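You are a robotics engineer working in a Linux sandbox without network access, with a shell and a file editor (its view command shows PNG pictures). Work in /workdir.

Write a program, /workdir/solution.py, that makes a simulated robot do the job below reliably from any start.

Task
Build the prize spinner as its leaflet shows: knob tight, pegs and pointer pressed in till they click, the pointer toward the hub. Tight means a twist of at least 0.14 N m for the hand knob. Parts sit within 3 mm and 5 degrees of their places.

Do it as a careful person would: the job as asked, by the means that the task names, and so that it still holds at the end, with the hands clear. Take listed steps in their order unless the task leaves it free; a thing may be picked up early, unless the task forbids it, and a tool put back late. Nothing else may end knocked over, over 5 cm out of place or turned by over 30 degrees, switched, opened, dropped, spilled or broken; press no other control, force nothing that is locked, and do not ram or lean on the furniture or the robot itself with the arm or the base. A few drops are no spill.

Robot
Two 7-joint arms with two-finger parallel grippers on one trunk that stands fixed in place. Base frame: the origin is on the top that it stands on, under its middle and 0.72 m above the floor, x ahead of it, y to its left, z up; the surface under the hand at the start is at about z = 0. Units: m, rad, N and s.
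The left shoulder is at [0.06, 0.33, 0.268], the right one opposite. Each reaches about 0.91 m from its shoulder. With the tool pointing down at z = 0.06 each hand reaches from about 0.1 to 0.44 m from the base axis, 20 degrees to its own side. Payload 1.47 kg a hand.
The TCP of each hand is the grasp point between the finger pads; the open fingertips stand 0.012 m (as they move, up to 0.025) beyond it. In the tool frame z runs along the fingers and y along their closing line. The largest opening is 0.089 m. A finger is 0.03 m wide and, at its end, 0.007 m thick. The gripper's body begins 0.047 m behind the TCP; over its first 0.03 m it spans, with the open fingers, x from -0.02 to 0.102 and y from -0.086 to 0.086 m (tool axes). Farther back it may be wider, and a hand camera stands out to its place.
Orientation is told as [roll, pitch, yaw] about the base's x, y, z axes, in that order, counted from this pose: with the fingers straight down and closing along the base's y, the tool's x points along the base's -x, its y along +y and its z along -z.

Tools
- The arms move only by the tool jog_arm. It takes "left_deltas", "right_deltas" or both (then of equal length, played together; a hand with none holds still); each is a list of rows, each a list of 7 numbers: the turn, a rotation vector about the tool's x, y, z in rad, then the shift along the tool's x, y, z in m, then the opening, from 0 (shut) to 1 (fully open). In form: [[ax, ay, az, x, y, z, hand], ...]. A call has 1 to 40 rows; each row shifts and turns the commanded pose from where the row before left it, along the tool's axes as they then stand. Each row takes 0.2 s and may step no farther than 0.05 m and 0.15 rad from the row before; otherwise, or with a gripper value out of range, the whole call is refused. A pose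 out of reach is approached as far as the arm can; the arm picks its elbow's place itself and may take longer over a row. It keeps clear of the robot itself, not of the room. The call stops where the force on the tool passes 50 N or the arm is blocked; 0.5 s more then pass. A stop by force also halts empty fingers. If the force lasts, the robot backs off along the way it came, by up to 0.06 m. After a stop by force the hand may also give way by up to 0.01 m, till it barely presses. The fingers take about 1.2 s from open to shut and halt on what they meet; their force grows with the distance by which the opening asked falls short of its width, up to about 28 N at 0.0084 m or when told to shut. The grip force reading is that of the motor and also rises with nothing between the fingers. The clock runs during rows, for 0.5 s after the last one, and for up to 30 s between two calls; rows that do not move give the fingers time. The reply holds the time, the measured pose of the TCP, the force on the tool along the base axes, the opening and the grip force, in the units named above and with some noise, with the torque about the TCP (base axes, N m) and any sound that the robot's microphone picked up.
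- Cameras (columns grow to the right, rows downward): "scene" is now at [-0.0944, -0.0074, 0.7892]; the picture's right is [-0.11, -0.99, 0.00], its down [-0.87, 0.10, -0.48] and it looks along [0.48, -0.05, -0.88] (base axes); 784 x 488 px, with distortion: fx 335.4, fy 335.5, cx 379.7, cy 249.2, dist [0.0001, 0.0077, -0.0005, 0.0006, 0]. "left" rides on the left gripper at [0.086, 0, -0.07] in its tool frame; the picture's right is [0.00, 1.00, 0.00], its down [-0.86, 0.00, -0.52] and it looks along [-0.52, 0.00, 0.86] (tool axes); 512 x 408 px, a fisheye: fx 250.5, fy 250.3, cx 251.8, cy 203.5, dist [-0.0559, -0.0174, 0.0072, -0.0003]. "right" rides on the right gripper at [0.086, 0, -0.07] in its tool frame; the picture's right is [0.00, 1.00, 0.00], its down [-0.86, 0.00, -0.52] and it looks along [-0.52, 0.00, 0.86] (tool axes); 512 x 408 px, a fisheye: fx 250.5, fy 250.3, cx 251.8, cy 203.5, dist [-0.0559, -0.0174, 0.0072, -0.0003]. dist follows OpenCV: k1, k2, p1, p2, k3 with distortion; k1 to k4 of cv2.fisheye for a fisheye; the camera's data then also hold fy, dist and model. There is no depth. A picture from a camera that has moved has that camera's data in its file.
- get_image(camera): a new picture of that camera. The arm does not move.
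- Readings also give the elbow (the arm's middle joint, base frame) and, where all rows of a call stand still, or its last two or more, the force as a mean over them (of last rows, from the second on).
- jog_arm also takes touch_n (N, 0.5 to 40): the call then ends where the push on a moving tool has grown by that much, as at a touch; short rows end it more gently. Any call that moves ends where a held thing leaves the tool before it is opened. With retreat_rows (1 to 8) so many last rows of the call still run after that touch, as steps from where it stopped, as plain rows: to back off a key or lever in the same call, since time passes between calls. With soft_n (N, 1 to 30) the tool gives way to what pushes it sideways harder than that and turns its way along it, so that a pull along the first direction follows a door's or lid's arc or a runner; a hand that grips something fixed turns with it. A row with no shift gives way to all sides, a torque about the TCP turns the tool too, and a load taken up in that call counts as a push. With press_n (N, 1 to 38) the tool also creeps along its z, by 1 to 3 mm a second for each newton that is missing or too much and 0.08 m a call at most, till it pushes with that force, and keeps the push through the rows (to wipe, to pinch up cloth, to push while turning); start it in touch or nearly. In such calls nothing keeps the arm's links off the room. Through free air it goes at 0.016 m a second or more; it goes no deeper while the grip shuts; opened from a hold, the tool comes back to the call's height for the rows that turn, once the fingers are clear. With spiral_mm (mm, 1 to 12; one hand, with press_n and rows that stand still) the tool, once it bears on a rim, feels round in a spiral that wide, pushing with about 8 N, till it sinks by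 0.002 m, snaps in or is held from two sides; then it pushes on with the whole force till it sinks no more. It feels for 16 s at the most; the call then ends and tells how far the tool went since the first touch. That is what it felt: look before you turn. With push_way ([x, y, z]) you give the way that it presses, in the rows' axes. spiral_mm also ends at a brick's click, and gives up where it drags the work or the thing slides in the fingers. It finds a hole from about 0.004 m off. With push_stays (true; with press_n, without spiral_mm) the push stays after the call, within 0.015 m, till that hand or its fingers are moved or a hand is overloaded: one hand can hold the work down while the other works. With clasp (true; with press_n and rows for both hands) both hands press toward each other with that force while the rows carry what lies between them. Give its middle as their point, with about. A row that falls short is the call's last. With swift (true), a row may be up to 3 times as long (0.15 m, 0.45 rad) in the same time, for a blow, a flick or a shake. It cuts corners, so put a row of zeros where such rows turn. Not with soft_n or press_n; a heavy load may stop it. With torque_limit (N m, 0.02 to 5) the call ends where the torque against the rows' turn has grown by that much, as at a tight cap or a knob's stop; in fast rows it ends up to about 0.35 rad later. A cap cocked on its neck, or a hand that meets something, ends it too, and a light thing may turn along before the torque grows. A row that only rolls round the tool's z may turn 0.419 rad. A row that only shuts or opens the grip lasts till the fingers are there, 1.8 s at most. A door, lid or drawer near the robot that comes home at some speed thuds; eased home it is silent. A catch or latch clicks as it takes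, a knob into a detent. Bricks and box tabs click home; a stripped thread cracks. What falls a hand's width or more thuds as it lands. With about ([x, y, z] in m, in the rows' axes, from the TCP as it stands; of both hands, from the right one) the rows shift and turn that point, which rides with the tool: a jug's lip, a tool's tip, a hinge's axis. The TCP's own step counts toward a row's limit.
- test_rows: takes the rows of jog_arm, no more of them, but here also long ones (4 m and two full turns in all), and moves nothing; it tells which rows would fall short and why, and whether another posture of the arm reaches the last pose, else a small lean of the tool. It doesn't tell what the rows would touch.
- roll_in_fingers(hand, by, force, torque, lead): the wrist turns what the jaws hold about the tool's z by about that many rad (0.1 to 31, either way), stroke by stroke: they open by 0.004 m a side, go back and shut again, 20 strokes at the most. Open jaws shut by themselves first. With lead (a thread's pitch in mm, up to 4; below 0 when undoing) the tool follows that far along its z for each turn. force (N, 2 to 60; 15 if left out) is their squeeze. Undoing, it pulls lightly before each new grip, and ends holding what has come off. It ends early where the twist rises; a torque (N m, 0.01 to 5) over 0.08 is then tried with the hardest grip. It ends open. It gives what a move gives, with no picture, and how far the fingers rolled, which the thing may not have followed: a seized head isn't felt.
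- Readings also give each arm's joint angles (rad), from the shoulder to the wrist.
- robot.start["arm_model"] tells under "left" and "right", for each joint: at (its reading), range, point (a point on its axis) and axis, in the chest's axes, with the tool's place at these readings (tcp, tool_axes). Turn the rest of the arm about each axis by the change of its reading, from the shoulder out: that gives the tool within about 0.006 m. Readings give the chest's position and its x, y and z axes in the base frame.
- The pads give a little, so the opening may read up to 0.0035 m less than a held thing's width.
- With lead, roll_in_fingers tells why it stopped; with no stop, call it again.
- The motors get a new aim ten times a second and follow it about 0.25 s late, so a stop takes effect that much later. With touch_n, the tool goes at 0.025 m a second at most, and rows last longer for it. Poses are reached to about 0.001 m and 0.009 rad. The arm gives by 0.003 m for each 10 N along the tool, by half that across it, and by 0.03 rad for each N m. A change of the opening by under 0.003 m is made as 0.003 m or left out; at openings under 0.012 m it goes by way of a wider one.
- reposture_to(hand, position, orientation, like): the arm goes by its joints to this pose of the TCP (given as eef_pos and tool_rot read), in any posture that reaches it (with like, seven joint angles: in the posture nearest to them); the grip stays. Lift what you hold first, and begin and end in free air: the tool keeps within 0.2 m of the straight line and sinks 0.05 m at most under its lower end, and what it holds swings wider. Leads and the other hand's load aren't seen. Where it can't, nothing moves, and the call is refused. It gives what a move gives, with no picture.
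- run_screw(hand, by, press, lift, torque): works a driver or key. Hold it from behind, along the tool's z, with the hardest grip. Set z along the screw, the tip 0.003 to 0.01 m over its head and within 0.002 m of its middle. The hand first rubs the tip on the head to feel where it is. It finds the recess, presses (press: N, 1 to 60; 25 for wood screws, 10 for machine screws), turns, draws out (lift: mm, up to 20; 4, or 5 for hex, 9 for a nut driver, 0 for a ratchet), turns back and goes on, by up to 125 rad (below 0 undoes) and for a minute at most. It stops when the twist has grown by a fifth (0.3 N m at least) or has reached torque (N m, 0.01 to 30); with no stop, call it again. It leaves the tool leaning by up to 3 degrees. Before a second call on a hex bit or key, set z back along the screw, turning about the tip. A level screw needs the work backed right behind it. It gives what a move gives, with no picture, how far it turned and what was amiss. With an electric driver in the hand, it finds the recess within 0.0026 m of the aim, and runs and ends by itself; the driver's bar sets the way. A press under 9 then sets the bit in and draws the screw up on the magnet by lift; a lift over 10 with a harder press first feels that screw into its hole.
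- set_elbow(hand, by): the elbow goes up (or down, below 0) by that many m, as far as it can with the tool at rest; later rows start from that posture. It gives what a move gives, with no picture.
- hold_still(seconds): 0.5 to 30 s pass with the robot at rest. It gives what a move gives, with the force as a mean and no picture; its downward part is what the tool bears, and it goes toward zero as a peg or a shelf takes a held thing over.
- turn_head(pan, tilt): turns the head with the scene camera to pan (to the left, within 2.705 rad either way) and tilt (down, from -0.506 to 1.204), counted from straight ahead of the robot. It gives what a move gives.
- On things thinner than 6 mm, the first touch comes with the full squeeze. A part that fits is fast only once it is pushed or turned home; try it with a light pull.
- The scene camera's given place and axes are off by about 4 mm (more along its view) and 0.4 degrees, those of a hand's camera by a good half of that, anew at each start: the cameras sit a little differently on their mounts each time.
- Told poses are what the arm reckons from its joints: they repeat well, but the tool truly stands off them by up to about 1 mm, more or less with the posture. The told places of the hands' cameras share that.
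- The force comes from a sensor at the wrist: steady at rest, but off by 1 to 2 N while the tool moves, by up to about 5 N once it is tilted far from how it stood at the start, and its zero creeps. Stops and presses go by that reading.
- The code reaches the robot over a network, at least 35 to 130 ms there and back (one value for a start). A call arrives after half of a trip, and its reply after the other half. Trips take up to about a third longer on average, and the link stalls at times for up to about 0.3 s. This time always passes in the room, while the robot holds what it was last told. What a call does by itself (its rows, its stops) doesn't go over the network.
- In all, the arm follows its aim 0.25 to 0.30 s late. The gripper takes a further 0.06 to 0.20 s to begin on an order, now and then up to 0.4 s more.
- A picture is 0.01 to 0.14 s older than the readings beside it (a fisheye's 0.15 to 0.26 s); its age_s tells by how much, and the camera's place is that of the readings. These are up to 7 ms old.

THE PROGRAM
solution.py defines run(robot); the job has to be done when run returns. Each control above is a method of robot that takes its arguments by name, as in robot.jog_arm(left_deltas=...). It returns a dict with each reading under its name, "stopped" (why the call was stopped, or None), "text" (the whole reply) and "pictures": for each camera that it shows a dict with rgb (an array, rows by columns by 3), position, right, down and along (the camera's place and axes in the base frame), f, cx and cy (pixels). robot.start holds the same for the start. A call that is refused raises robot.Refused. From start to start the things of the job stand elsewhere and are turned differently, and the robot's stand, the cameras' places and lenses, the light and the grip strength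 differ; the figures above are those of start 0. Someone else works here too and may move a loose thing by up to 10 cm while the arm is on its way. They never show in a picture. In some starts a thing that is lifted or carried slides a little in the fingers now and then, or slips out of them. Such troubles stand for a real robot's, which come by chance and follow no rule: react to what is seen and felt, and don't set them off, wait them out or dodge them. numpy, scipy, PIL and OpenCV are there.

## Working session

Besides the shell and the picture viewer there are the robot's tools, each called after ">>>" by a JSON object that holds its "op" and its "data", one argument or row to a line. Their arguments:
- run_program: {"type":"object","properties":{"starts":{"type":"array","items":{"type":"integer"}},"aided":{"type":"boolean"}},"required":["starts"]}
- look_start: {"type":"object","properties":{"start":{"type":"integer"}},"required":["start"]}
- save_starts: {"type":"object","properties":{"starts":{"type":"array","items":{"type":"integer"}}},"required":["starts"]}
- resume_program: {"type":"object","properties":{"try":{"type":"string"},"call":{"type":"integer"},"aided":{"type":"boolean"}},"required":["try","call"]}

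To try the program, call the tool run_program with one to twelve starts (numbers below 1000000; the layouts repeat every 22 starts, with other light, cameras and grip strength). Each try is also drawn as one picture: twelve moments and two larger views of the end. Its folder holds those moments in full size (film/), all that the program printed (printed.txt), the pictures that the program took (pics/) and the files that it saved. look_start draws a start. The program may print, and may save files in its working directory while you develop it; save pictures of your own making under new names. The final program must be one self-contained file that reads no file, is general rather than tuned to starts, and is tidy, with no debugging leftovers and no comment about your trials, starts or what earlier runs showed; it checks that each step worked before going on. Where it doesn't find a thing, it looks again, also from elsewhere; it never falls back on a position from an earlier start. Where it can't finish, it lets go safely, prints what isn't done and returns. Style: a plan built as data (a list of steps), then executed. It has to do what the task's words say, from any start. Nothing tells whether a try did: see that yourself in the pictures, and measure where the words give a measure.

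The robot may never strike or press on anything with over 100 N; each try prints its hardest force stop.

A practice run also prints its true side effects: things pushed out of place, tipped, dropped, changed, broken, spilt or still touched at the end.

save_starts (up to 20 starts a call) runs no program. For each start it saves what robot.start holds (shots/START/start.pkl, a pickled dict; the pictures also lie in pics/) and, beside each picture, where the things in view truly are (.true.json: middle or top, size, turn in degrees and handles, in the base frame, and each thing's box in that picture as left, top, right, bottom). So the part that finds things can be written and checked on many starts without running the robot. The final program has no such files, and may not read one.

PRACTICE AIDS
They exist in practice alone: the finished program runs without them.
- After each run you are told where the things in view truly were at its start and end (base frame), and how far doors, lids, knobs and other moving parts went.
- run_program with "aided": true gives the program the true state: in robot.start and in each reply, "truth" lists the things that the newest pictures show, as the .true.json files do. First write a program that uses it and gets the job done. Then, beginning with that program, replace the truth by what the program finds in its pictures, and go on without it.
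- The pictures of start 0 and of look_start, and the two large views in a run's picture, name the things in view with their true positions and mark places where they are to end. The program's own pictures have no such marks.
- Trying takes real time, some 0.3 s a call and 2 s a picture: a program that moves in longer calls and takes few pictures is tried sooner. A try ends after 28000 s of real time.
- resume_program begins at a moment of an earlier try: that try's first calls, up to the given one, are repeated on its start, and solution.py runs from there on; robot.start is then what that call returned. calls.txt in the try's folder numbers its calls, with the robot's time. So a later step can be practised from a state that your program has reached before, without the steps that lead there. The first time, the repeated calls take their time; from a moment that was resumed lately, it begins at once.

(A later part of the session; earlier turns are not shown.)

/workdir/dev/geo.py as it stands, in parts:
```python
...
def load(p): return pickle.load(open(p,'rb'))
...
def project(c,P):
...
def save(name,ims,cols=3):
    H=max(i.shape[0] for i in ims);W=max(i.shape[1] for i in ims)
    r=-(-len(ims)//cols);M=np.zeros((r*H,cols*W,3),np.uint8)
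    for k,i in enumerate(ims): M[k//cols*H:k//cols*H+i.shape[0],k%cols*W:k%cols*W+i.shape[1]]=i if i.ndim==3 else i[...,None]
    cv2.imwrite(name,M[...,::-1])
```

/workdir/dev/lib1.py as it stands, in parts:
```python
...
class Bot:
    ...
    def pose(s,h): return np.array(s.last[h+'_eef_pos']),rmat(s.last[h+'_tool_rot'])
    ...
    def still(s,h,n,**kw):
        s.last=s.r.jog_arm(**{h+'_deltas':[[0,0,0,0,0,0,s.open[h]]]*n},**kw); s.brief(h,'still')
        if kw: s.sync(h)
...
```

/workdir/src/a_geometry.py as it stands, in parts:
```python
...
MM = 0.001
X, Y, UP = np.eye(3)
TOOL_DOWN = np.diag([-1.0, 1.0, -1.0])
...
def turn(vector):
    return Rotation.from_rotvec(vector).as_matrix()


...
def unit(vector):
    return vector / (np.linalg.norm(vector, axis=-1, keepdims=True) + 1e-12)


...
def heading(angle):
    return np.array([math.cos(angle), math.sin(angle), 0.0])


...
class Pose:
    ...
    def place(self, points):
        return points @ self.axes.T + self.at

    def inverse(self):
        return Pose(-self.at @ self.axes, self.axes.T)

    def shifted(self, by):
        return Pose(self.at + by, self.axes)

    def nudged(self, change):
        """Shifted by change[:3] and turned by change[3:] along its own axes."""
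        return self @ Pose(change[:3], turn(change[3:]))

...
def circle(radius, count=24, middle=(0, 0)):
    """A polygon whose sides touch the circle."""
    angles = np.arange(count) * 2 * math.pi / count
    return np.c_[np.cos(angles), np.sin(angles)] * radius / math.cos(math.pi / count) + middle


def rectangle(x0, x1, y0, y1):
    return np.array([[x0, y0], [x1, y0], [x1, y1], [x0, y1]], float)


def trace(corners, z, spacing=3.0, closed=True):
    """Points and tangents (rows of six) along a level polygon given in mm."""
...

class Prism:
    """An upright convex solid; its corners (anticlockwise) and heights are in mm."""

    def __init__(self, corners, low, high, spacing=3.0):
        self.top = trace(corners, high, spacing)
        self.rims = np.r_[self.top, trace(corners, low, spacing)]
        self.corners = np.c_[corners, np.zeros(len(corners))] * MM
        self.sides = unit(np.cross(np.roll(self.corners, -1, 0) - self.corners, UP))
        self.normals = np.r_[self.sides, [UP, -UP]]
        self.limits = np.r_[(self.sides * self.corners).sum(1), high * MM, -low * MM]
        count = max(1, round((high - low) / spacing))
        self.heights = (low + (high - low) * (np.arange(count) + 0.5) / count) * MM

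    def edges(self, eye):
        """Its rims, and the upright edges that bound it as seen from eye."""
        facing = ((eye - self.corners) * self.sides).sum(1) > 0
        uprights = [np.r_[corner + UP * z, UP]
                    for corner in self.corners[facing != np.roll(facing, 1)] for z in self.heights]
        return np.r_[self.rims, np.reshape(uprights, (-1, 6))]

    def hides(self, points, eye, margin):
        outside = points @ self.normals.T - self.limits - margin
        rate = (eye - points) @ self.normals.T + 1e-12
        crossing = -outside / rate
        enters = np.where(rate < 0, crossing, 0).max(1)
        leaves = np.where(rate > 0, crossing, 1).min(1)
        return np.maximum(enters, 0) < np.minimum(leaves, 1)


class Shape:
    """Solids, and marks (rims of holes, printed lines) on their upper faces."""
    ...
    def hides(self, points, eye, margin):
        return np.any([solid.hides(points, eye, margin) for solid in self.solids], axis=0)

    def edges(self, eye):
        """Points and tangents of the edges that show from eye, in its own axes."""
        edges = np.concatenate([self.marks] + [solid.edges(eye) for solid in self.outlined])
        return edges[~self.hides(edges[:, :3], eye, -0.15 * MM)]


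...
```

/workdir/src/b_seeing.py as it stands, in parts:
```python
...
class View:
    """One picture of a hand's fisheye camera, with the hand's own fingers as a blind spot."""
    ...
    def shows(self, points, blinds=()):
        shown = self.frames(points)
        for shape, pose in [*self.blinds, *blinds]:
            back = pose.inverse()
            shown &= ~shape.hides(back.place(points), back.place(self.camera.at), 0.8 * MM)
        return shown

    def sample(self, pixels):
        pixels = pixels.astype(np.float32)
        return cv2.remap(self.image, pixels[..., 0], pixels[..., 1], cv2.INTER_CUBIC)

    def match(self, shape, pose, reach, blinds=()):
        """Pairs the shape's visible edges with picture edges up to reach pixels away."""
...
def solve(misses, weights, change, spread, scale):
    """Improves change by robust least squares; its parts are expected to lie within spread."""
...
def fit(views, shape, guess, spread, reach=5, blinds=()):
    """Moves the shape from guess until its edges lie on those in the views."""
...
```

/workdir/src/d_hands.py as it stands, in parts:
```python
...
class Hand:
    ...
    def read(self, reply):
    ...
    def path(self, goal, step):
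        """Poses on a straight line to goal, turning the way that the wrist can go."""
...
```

```bash
cd /workdir && cat > dev/off.py <<'E'
import sys,glob,pickle,re
sys.path.insert(0,'/workdir/dev')
for f in sorted(glob.glob('/workdir/src/[a-c]*.py')): exec(open(f).read())
from geo import save
np.set_printoptions(precision=2,suppress=True,linewidth=220)
def loadview(path,mount=np.zeros(6)):
    p,r,tr=pickle.load(open(path,'rb')); side='left' if 'left' in path.split('/')[-1] else 'right'
    tool=Pose(np.array(r[side+'_eef_pos']),Rotation.from_euler('xyz',r[side+'_tool_rot']).as_matrix()@TOOL_DOWN)
    v=View(p,tool,r[side+'_width'],mount); v.truth=tr; v.side=side; v.reply=r; return v
def look(run,n,mount=np.zeros(6)): return loadview(glob.glob(f'/workdir/runs/{run}/look{n:03d}_*.pkl')[0],mount)
def oldview(path,side,width,mount=np.zeros(6)):
    p,r=pickle.load(open(path,'rb'))
    A=np.array([[0,1,0],[-.857,0,-.515],[-.515,0,.857]]).T
    u,_,vt=np.linalg.svd(np.array([p['right'],p['down'],p['along']]).T); R=(u@vt)@A.T
    tool=Pose(np.array(p['position'])-R@[.086,0,-.07],R)
    v=View(p,tool,width,mount); v.truth=r.get('truth'); return v
def draw(v,items,centre=None,half=40,k=8,gamma=1.):
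    im=(255*(np.clip(v.image,0,255)/255)**gamma).astype(np.uint8)
    if centre is None: c=np.array([256,204]); x0,y0=0,0; crop=im
    else:
        c=v.project(centre[None])[0].round().astype(int); x0,y0=c-half
        crop=cv2.copyMakeBorder(im,200,200,200,200,cv2.BORDER_CONSTANT)[y0+200:y0+200+2*half,x0+200:x0+200+2*half]
    crop=cv2.resize(crop,None,fx=k,fy=k,interpolation=cv2.INTER_CUBIC)
    for shape,pose,*bl in items:
        m=v.match(shape,pose,1.5,*bl)
        for p,q,w in zip(v.project(pose.place(m.points)),m.pixels,m.weights):
            a=tuple(int(t) for t in (p-[x0,y0]+.5)*k); b=tuple(int(t) for t in (q-[x0,y0]+.5)*k)
            cv2.circle(crop,a,1,(0,255,0) if w>.3 else (255,0,255),-1)
            if w>.3 and k>3: cv2.line(crop,a,b,(0,255,255),1)
    return crop
E
python - <<'E'
exec(open('/workdir/dev/off.py').read())
ims=[]
for s in (1,2,3,4,5,6,7,8,9,10):
    for n in (1,8):
        ims.append(cv2.resize(look(f'019_start{s}',n).image[:340].astype(np.uint8),None,fx=.72,fy=.72,interpolation=cv2.INTER_AREA))
save('/workdir/v/a.png',ims,4)
E
```

```text
(no output)
```

View /workdir/v/a.png

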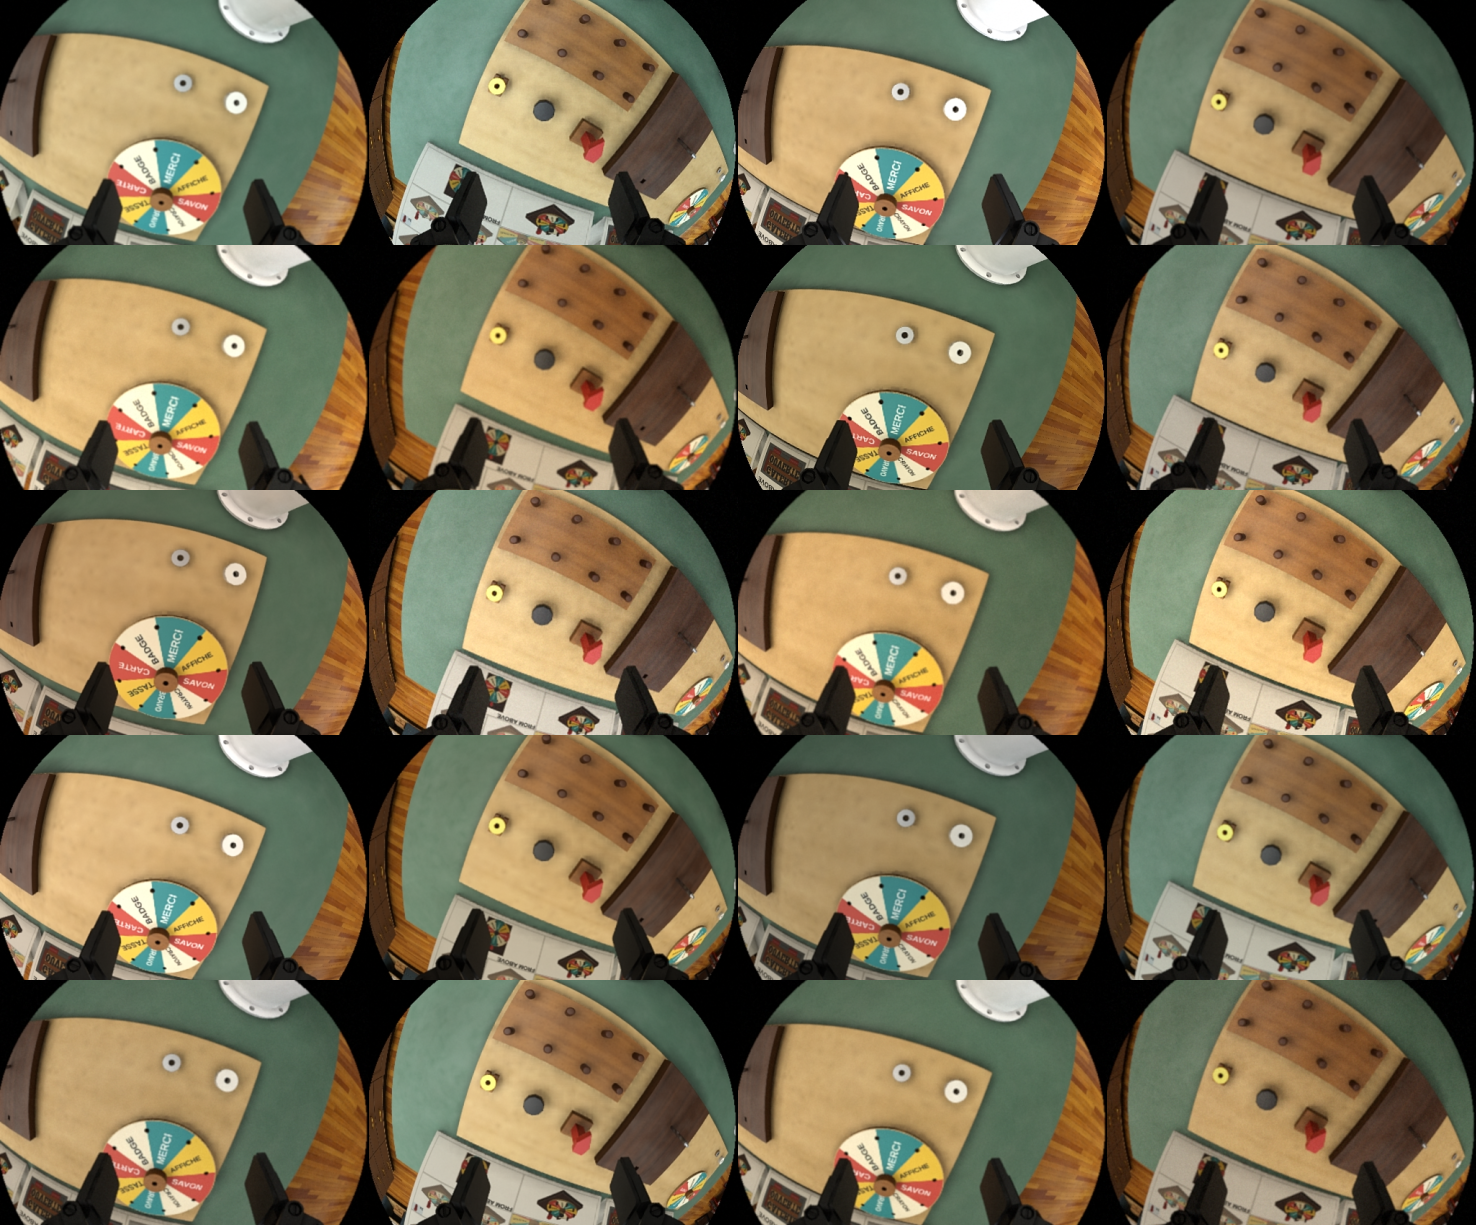

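```bash
cd /workdir && cat > dev/meas.py <<'E'
exec(open('/workdir/dev/off.py').read())
MR=np.r_[np.array([1.3498,0.1687,0.3812])/1e3,-np.radians([-0.0213,-0.1495,-0.1574])]
def measure(views,build,p0,pose,spread,its=6,blinds=()):
    p=np.array(p0,float)
    for it in range(its):
        reach=3 if it<2 else 1.5
        s=fit(views,build(*p),pose,spread,3 if it else 5,blinds); pose=s.pose
        ms=[v.match(build(*p),pose,reach,blinds) for v in views]
        def alle(sh,v):
            eye=pose.inverse().place(v.camera.at)
            return np.concatenate([sh.marks]+[q.edges(eye) for q in sh.outlined])[:,:3]
        sh=build(*p); D=[]
        for j in range(len(p)):
            q=p.copy(); q[j]+=.002; s2=build(*q); d=[]
            for m,v in zip(ms,views):
                a,b=alle(sh,v),alle(s2,v)
                idx=np.linalg.norm(m.points[:,None]-a[None],axis=2).argmin(1) if len(m.points) else np.zeros(0,int)
                d.append((b[idx]-a[idx])/.002 if len(a)==len(b) else 0*a[idx])
            D.append(d)
        free=np.flatnonzero(spread)
        def f(x):
            ch=np.zeros(6); ch[free]=x[len(p):]*1e-3; P=pose.nudged(ch); r=[]
            for i,m in enumerate(ms):
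                pts=m.points+sum(D[j][i]*x[j] for j in range(len(p)))
                r.append(((m.view.project(P.place(pts))-m.pixels)*m.across).sum(1)*np.sqrt(m.weights))
            return np.r_[np.concatenate(r),x[:len(p)]*.1]
        x=least_squares(f,np.zeros(len(p)+len(free)),loss='cauchy',f_scale=.4).x; p+=x[:len(p)]
    s=fit(views,build(*p),pose,spread,2,blinds)
    print('params',p,'at',s.pose.at*1e3,'yaw',round(np.degrees(s.pose.yaw),2),'support',round(s.support,2),s.count)
    return p,s.pose
F=[.005,.005,0,0,0,0]; FY=[.005,.005,0,0,0,.1]
def P(x,y,z,yaw=0): return Pose(np.array([x,y,z],float),turn(UP*yaw))
E
cat > dev/t1.py <<'E'
exec(open('/workdir/dev/meas.py').read())
V=[oldview(f'runs/018_start0/{n}.pkl','right',w,MR) for n,w in [('ptr0',.0888),('ptr1',.0888),('ptr2',.0888),('ptr3',.0888),('ptr4',.04)]]
def ptr(tip,rear,rw,wx,w,h0,h1,pw,s0):
    head=np.array([[-tip,0],[wx,-w],[rear,-rw],[rear,rw],[wx,w]])
    return Shape([Prism(head,h0,h1,2),Prism(rectangle(-pw,pw,-pw,pw),s0,h0,2)])
p,pose=measure(V,ptr,[25.5,11,8,-4,11,50,64,8,12],P(.373,-.244,.014,-.017),FY)
ims=[draw(v,[(ptr(*p),pose)],pose.at+[-.005,0,.04],55,4) for v in V]
H=[oldview(f'runs/018_start0/{n}.pkl','right',.022,MR) for n in('ptr6','ptr10')]
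g=oldview('runs/018_start0/ptr5.pkl','right',.022,MR).tool.inverse()@pose
for v in H: ims.append(draw(v,[(ptr(*p),v.tool@g)],(v.tool@g).at+[0,0,.01],28,8,.6))
S=[oldview(f'runs/018_start0/{n}.pkl','right',.0888,MR) for n in('sock0','sock1','sock2','ptr0')]
WH=[(Shape([Prism(circle(95),0,9)]),P(.278,-.077,.059))]
def pl(x0,x1,y,sx,sw,t): return Shape([Prism(rectangle(x0,x1,-y,y),-t,0,8)],[trace(rectangle(sx-sw,sx+sw,-sw,sw),0,2)])
p2,pp=measure(S,lambda x1,y,sw,t:pl(-203,x1,y,0,sw,t),[27,90,5.3,24],P(.391,-.081,.036,-.03),[.005,.005,.002,0,0,.1],blinds=WH)
ims.append(draw(S[1],[(pl(-203,p2[0],p2[1],0,p2[2],p2[3]),pp,WH)],pp.at,28,8,.6))
save('v/a.png',ims,4)
E
python dev/t1.py
```

```text
params [24.43 11.74  7.79 -4.32 10.8  52.79 63.92  7.81 13.23] at [ 372.7  -244.58   14.  ] yaw -0.51 support 0.91 592
params [26.93 90.    5.35 21.22] at [391.4  -79.89  35.28] yaw -1.6 support 0.94 344
```

View /workdir/v/a.png

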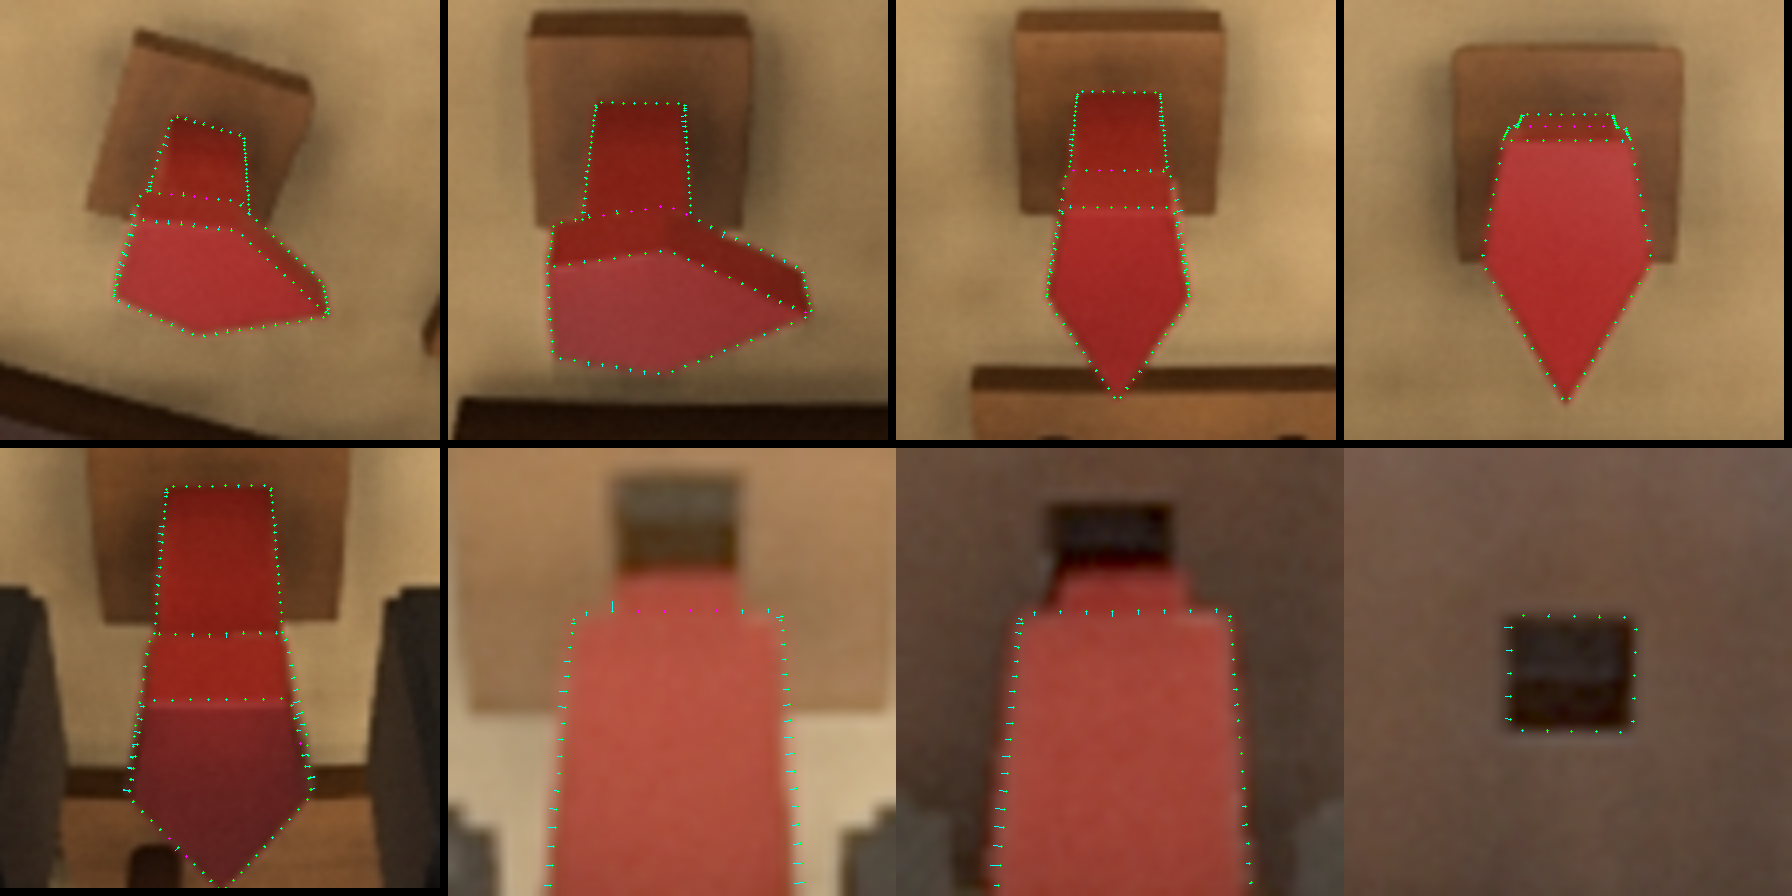

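```bash
cd /workdir && cat >> src/b_seeing.py <<'E'

def calibrate(views, shape, guess):
    """Finds how the camera really sits on its mount, from views of one thing that lies still."""
    def misses(change):
        return np.concatenate([m.misses(guess.nudged(change[:6]), m.view.told.nudged(change[6:])) for m in found])

    found = [view.match(shape, fit([view], shape, guess, FREE, 8).pose, 1.5) for view in views]
    weights = np.concatenate([matches.weights for matches in found])
    change = np.zeros(12)
    for scale in (3, 1, 0.5, 0.4):
        change = solve(misses, weights, change, FREE + [1 * MM] * 3 + [0.002] * 3, scale)
    return change[6:], guess.nudged(change[:6]), float(np.median(abs(misses(change))))

E
cat > dev/t1.py <<'E'
exec(open('/workdir/dev/meas.py').read())
FREE=[.01]*3+[.05]*3
def wheel(rh=80,hr=3.4,hub=18,hz=27,R=95):
    marks=[]
    for k in range(8):
        u=heading(np.pi/8+k*np.pi/4)[:2]
        marks+=[trace([42*u,74*u],9,3,False),trace([86*u,92*u],9,3,False),trace(circle(hr,12,rh*u),9)]
    return Shape([Prism(circle(hub),9,hz,5)],marks+[trace(circle(4.25,12),hz)],[Prism(circle(R,32),0,9)])
V=[oldview(f,'left',.0888) for f in sorted(glob.glob('runs/006_start0/cal*.pkl'))]
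ML,wp,res=calibrate(V,wheel(),P(.405,.268,.012,-.017)); print(ML[:3]*1e3,np.degrees(ML[3:]),wp.at*1e3,np.degrees(wp.yaw),res)
for v in V: v.camera=v.told.nudged(ML)
p,wp=measure(V,lambda hr,hub,hz:wheel(80,hr,hub,hz),[3.4,18,27],wp,FREE)
ims=[draw(V[0],[(wheel(80,*p),wp)],wp.at,110,2)]
L=[look('019_start0',n,ML) for n in range(8)]; Rr=[look('019_start0',n,MR) for n in range(8,16)]
ring=lambda r,h,b: Shape([Prism(circle(r),0,h)],[trace(circle(b,12),h)])
for name,vs,p0,pose in [('collar',L[1:4],[15,14,4.25],P(.233,.322,.012)),('bearing',L[1:4],[12,9,4.25],P(.232,.247,.012)),('washer',Rr[:4],[13,4,4.25],P(.366,-.402,.02))]:
    print(name); p,q=measure(vs,ring,p0,pose,F); ims.append(draw(vs[2],[(ring(*p),q)],q.at+UP*.005,44,5))
knob=lambda r,h0,h,b: Shape([Prism(circle(r),h0,h),Prism(circle(b),0,h0)])
p,q=measure([Rr[i] for i in(0,1,2,3,4,6)],knob,[15.6,7,21,9],P(.367,-.324,.012),F); ims.append(draw(Rr[2],[(knob(*p),q)],q.at+UP*.01,44,5));ims.append(draw(Rr[3],[(knob(*p),q)],q.at+UP*.01,44,5))
peg=lambda r,h,h0: Shape([Prism(circle(r),h0,h)])
for xy in[(.2825,-.2865),(.222,-.344),(.2815,-.3445)]:
    p,q=measure([Rr[i] for i in(1,4,5,7)],peg,[5.75,29.5,8],P(*xy,.014),F)
ims.append(draw(Rr[4],[(peg(*p),q)],q.at+UP*.02,27,8,.7))
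def pl(x0,x1,r1,r2,z1,z2): return Shape([Prism(rectangle(x0,x1,-90,90),-22,0,8),Prism(circle(r1,16),0,z1),Prism(circle(r2,16),z1,z2,2)],[trace(rectangle(107.7,118.3,-5.3,5.3),0,2)])
p,q=measure(L[5:7],pl,[-90,140,4,3,54,62],P(.279,-.0836,.036,-.017),[.005,.005,.002,0,0,.1])
ims.append(draw(L[6],[(pl(*p),q)],q.at+UP*.03,55,4,.6))
save('v/a.png',ims,4)
E
python dev/t1.py
```

```text
[2.39 0.07 1.23] [-0.15  0.01 -0.18] [405.54 268.12  12.4 ] -0.3369105818423543 0.15625974295881748
params [ 3.54 17.79 26.61] at [405.53 268.12  12.43] yaw -0.33 support 0.99 1979
collar
params [14.83 14.18  4.05] at [232.77 321.83  12.  ] yaw 0.0 support 0.89 170
bearing
params [11.53  9.14  4.08] at [232.39 246.93  12.  ] yaw 0.0 support 0.97 156
washer
params [12.63  4.16  4.  ] at [ 366.19 -402.5    20.  ] yaw 0.0 support 0.86 200
params [15.13 10.77 20.41  8.55] at [ 366.95 -324.54   12.  ] yaw 0.0 support 0.87 231
params [ 5.8  27.16  7.24] at [ 282.06 -286.46   14.  ] yaw 0.0 support 0.87 153
params [ 5.78 27.59  7.91] at [ 221.3  -344.02   14.  ] yaw 0.0 support 0.89 150
params [ 5.79 27.36  7.41] at [ 281.42 -344.77   14.  ] yaw 0.0 support 0.81 125
params [-90.03 140.06   3.84   1.97  54.83  62.26] at [279.5  -83.58  35.46] yaw -0.36 support 0.92 413
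```

View /workdir/v/a.png

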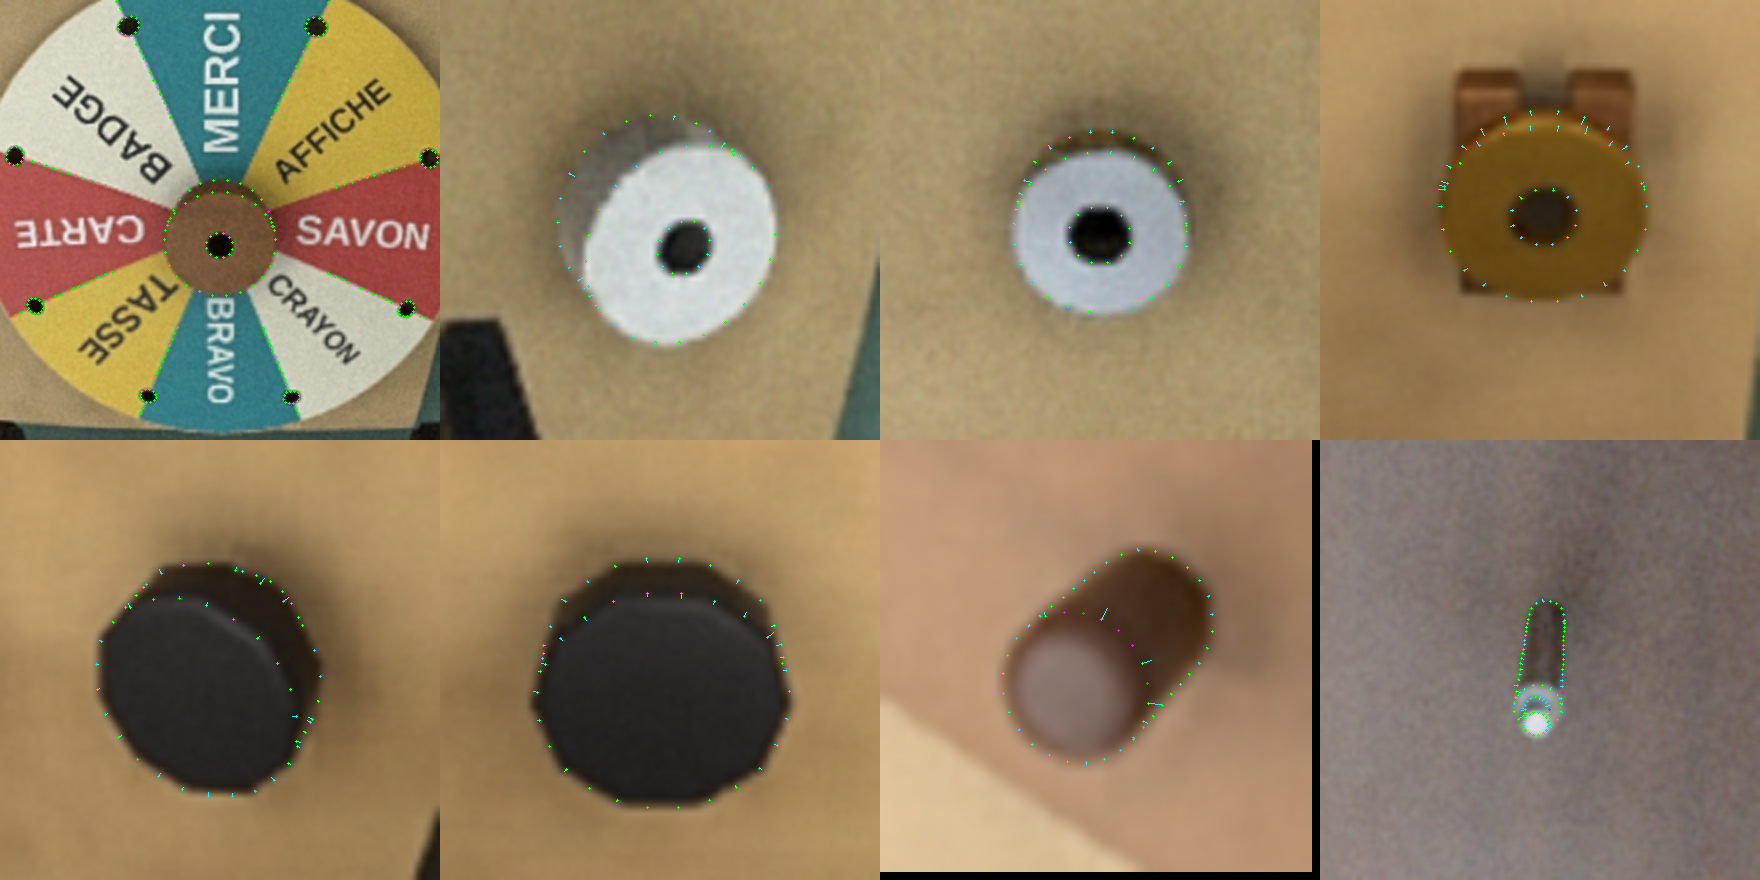

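```bash
cd /workdir && python - <<'E'
s=open('src/a_geometry.py').read()
old=s[s.index('class Prism:'):s.index('    def hides(self, points, eye, margin):\n        outside')]
new='''class Prism:
    """An upright convex solid; its corners (anticlockwise) and heights are in mm."""

    def __init__(self, corners, low, high, spacing=3.0, domed=False):
        self.top, self.bottom = trace(corners, high, spacing), trace(corners, low, spacing)
        self.domed = domed
        self.corners = np.c_[corners, np.zeros(len(corners))] * MM
        self.sides = unit(np.cross(np.roll(self.corners, -1, 0) - self.corners, UP))
        self.normals = np.r_[self.sides, [UP, -UP]]
        self.limits = np.r_[(self.sides * self.corners).sum(1), high * MM, -low * MM]
        count = max(1, round((high - low) / spacing))
        self.heights = (low + (high - low) * (np.arange(count) + 0.5) / count) * MM

    def edges(self, eye):
        """Its rims, and the upright edges that bound it as seen from eye."""
        facing = ((eye - self.corners) * self.sides).sum(1) > 0
        uprights = [np.r_[corner + UP * z, UP]
                    for corner in self.corners[facing != np.roll(facing, 1)] for z in self.heights]
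        top = self.top
        if self.domed:
            top = top[((eye - top[:, :3]) * np.cross(top[:, 3:], UP)).sum(1) < 0]
        return np.r_[top, self.bottom, np.reshape(uprights, (-1, 6))]

'''
s=s.replace(old,new); open('src/a_geometry.py','w').write(s)
E
cat > dev/t1.py <<'E'
exec(open('/workdir/dev/meas.py').read())
ring=lambda r,h,b: Shape([Prism(circle(r),0,h)],[trace(circle(b,12),h)])
K={'collar':(ring(14.9,14,4.1),14,9,.012),'bearing':(ring(11.6,9,4.1),9,8,.012),'washer':(ring(12.7,4,4.1),4,8.5,.02),
 'knob':(Shape([Prism(circle(15.2),10.6,20.5)]),21,8,.012),'peg':(Shape([Prism(circle(5.8),8,27.4,domed=True)]),29,2,.014),'pointer':(Shape([Prism(np.array([[-24.6,0],[-4.2,-10.9],[11.8,-7.9],[11.8,7.9],[-4.2,10.9]]),52.5,64)]),64,5,.014),
 'plinth':(Shape([Prism(rectangle(-115,115,-90,90),-22,0,8)]),0,60,.036)}
def boardcol(im):
    p=im[:335:4,::4].reshape(-1,3)+1; g,b=p[:,1]/p[:,0],p[:,2]/p[:,0]
    p=p[(g>.72)&(g<1.03)&(b>.36)&(b<.72)&(p[:,0]>70)]
    return np.median(p[p[:,1]>=np.percentile(p[:,1],40)],0)
out={k:[] for k in K}; refs=[]; bores={k:[] for k in K}
for s in range(12):
  for n in range(16):
    v=look(f'019_start{s}',n); ref=boardcol(v.image); refs.append(ref)
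    for t in v.truth:
        for k,(sh,h,r,z) in K.items():
            if t['name'].endswith(k):
                pose=P(*t['centre'][:2],z,np.radians(t['yaw']+90))
                if k=='pointer': pose=pose.shifted(X*.0065)
                top=pose.at+UP*h*MM; d=unit(v.camera.at-top)
                if d[2]<.7 or np.linalg.norm(v.camera.at-top)>.33 or not v.shows(top[None])[0]: continue
                f=fit([v],sh,pose,F,8)
                if f.count<15: continue
                pts=f.pose.place(trace(circle(r,12),h,100)[:,:3]); pts=pts[v.shows(pts)]
                if len(pts)<6: continue
                c=np.median(v.sample(v.project(pts)[None])[0],0)/ref
                out[k].append([c.mean(),np.log(c[0]/c[1]),np.log(c[2]/c[1]),f.support,(v.sample(v.project(f.pose.place(np.array([[0,0,h*MM]])))[None])[0,0]/ref).mean()/c.mean()])
print('ref',np.percentile(refs,[0,5,50,95,100],axis=0))
for k in K: print(k,len(out[k]),'\n',np.percentile(out[k],[0,5,50,95,100],axis=0).T)
E
python dev/t1.py
```

```text
ref [[151.   118.    81.  ]
 [171.   140.    93.55]
 [204.   168.5  114.  ]
 [236.35 196.   137.  ]
 [250.   215.   151.  ]]
collar 61 
 [[ 1.29  1.33  1.45  1.55  1.59]
 [-0.21 -0.19 -0.16 -0.15 -0.14]
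 [ 0.28  0.28  0.31  0.36  0.38]
 [ 0.82  0.85  0.91  0.95  0.97]
 [ 0.08  0.13  0.21  0.34  0.38]]
bearing 60 
 [[ 0.95  1.01  1.19  1.58  1.62]
 [-0.23 -0.19 -0.17 -0.16 -0.15]
 [ 0.33  0.33  0.34  0.36  0.42]
 [ 0.79  0.85  0.92  1.    1.  ]
 [ 0.01  0.03  0.17  0.3   0.34]]
washer 60 
 [[ 0.37  0.39  0.76  1.25  1.35]
 [-0.2  -0.18  0.07  0.15  0.18]
 [-1.03 -0.96 -0.57 -0.09 -0.03]
 [ 0.29  0.36  0.84  0.92  0.94]
 [ 0.06  0.08  0.13  0.93  1.33]]
knob 61 
 [[ 0.2   0.23  0.38  0.54  0.57]
 [-0.18 -0.17 -0.15 -0.12 -0.1 ]
 [ 0.3   0.32  0.34  0.36  0.37]
 [ 0.4   0.63  0.85  1.    1.  ]
 [ 0.92  0.96  1.01  1.06  1.1 ]]
peg 434 
 [[ 0.24  0.3   0.41  0.65  0.79]
 [-0.05  0.03  0.16  0.28  0.33]
 [-0.18  0.05  0.17  0.25  0.27]
 [ 0.57  0.92  1.    1.    1.  ]
 [ 0.88  0.95  1.    1.05  1.12]]
pointer 48 
 [[0.38 0.42 0.69 0.74 0.75]
 [0.66 0.68 0.77 1.18 1.23]
 [0.19 0.23 0.3  0.32 0.32]
 [0.56 0.63 0.9  0.96 1.  ]
 [0.96 0.98 1.   1.03 1.05]]
plinth 24 
 [[0.48 0.48 0.52 0.56 0.57]
 [0.02 0.03 0.04 0.07 0.08]
 [0.2  0.22 0.23 0.25 0.28]
 [0.55 0.57 0.89 0.97 0.99]
 [0.94 0.95 1.1  2.33 2.69]]
```

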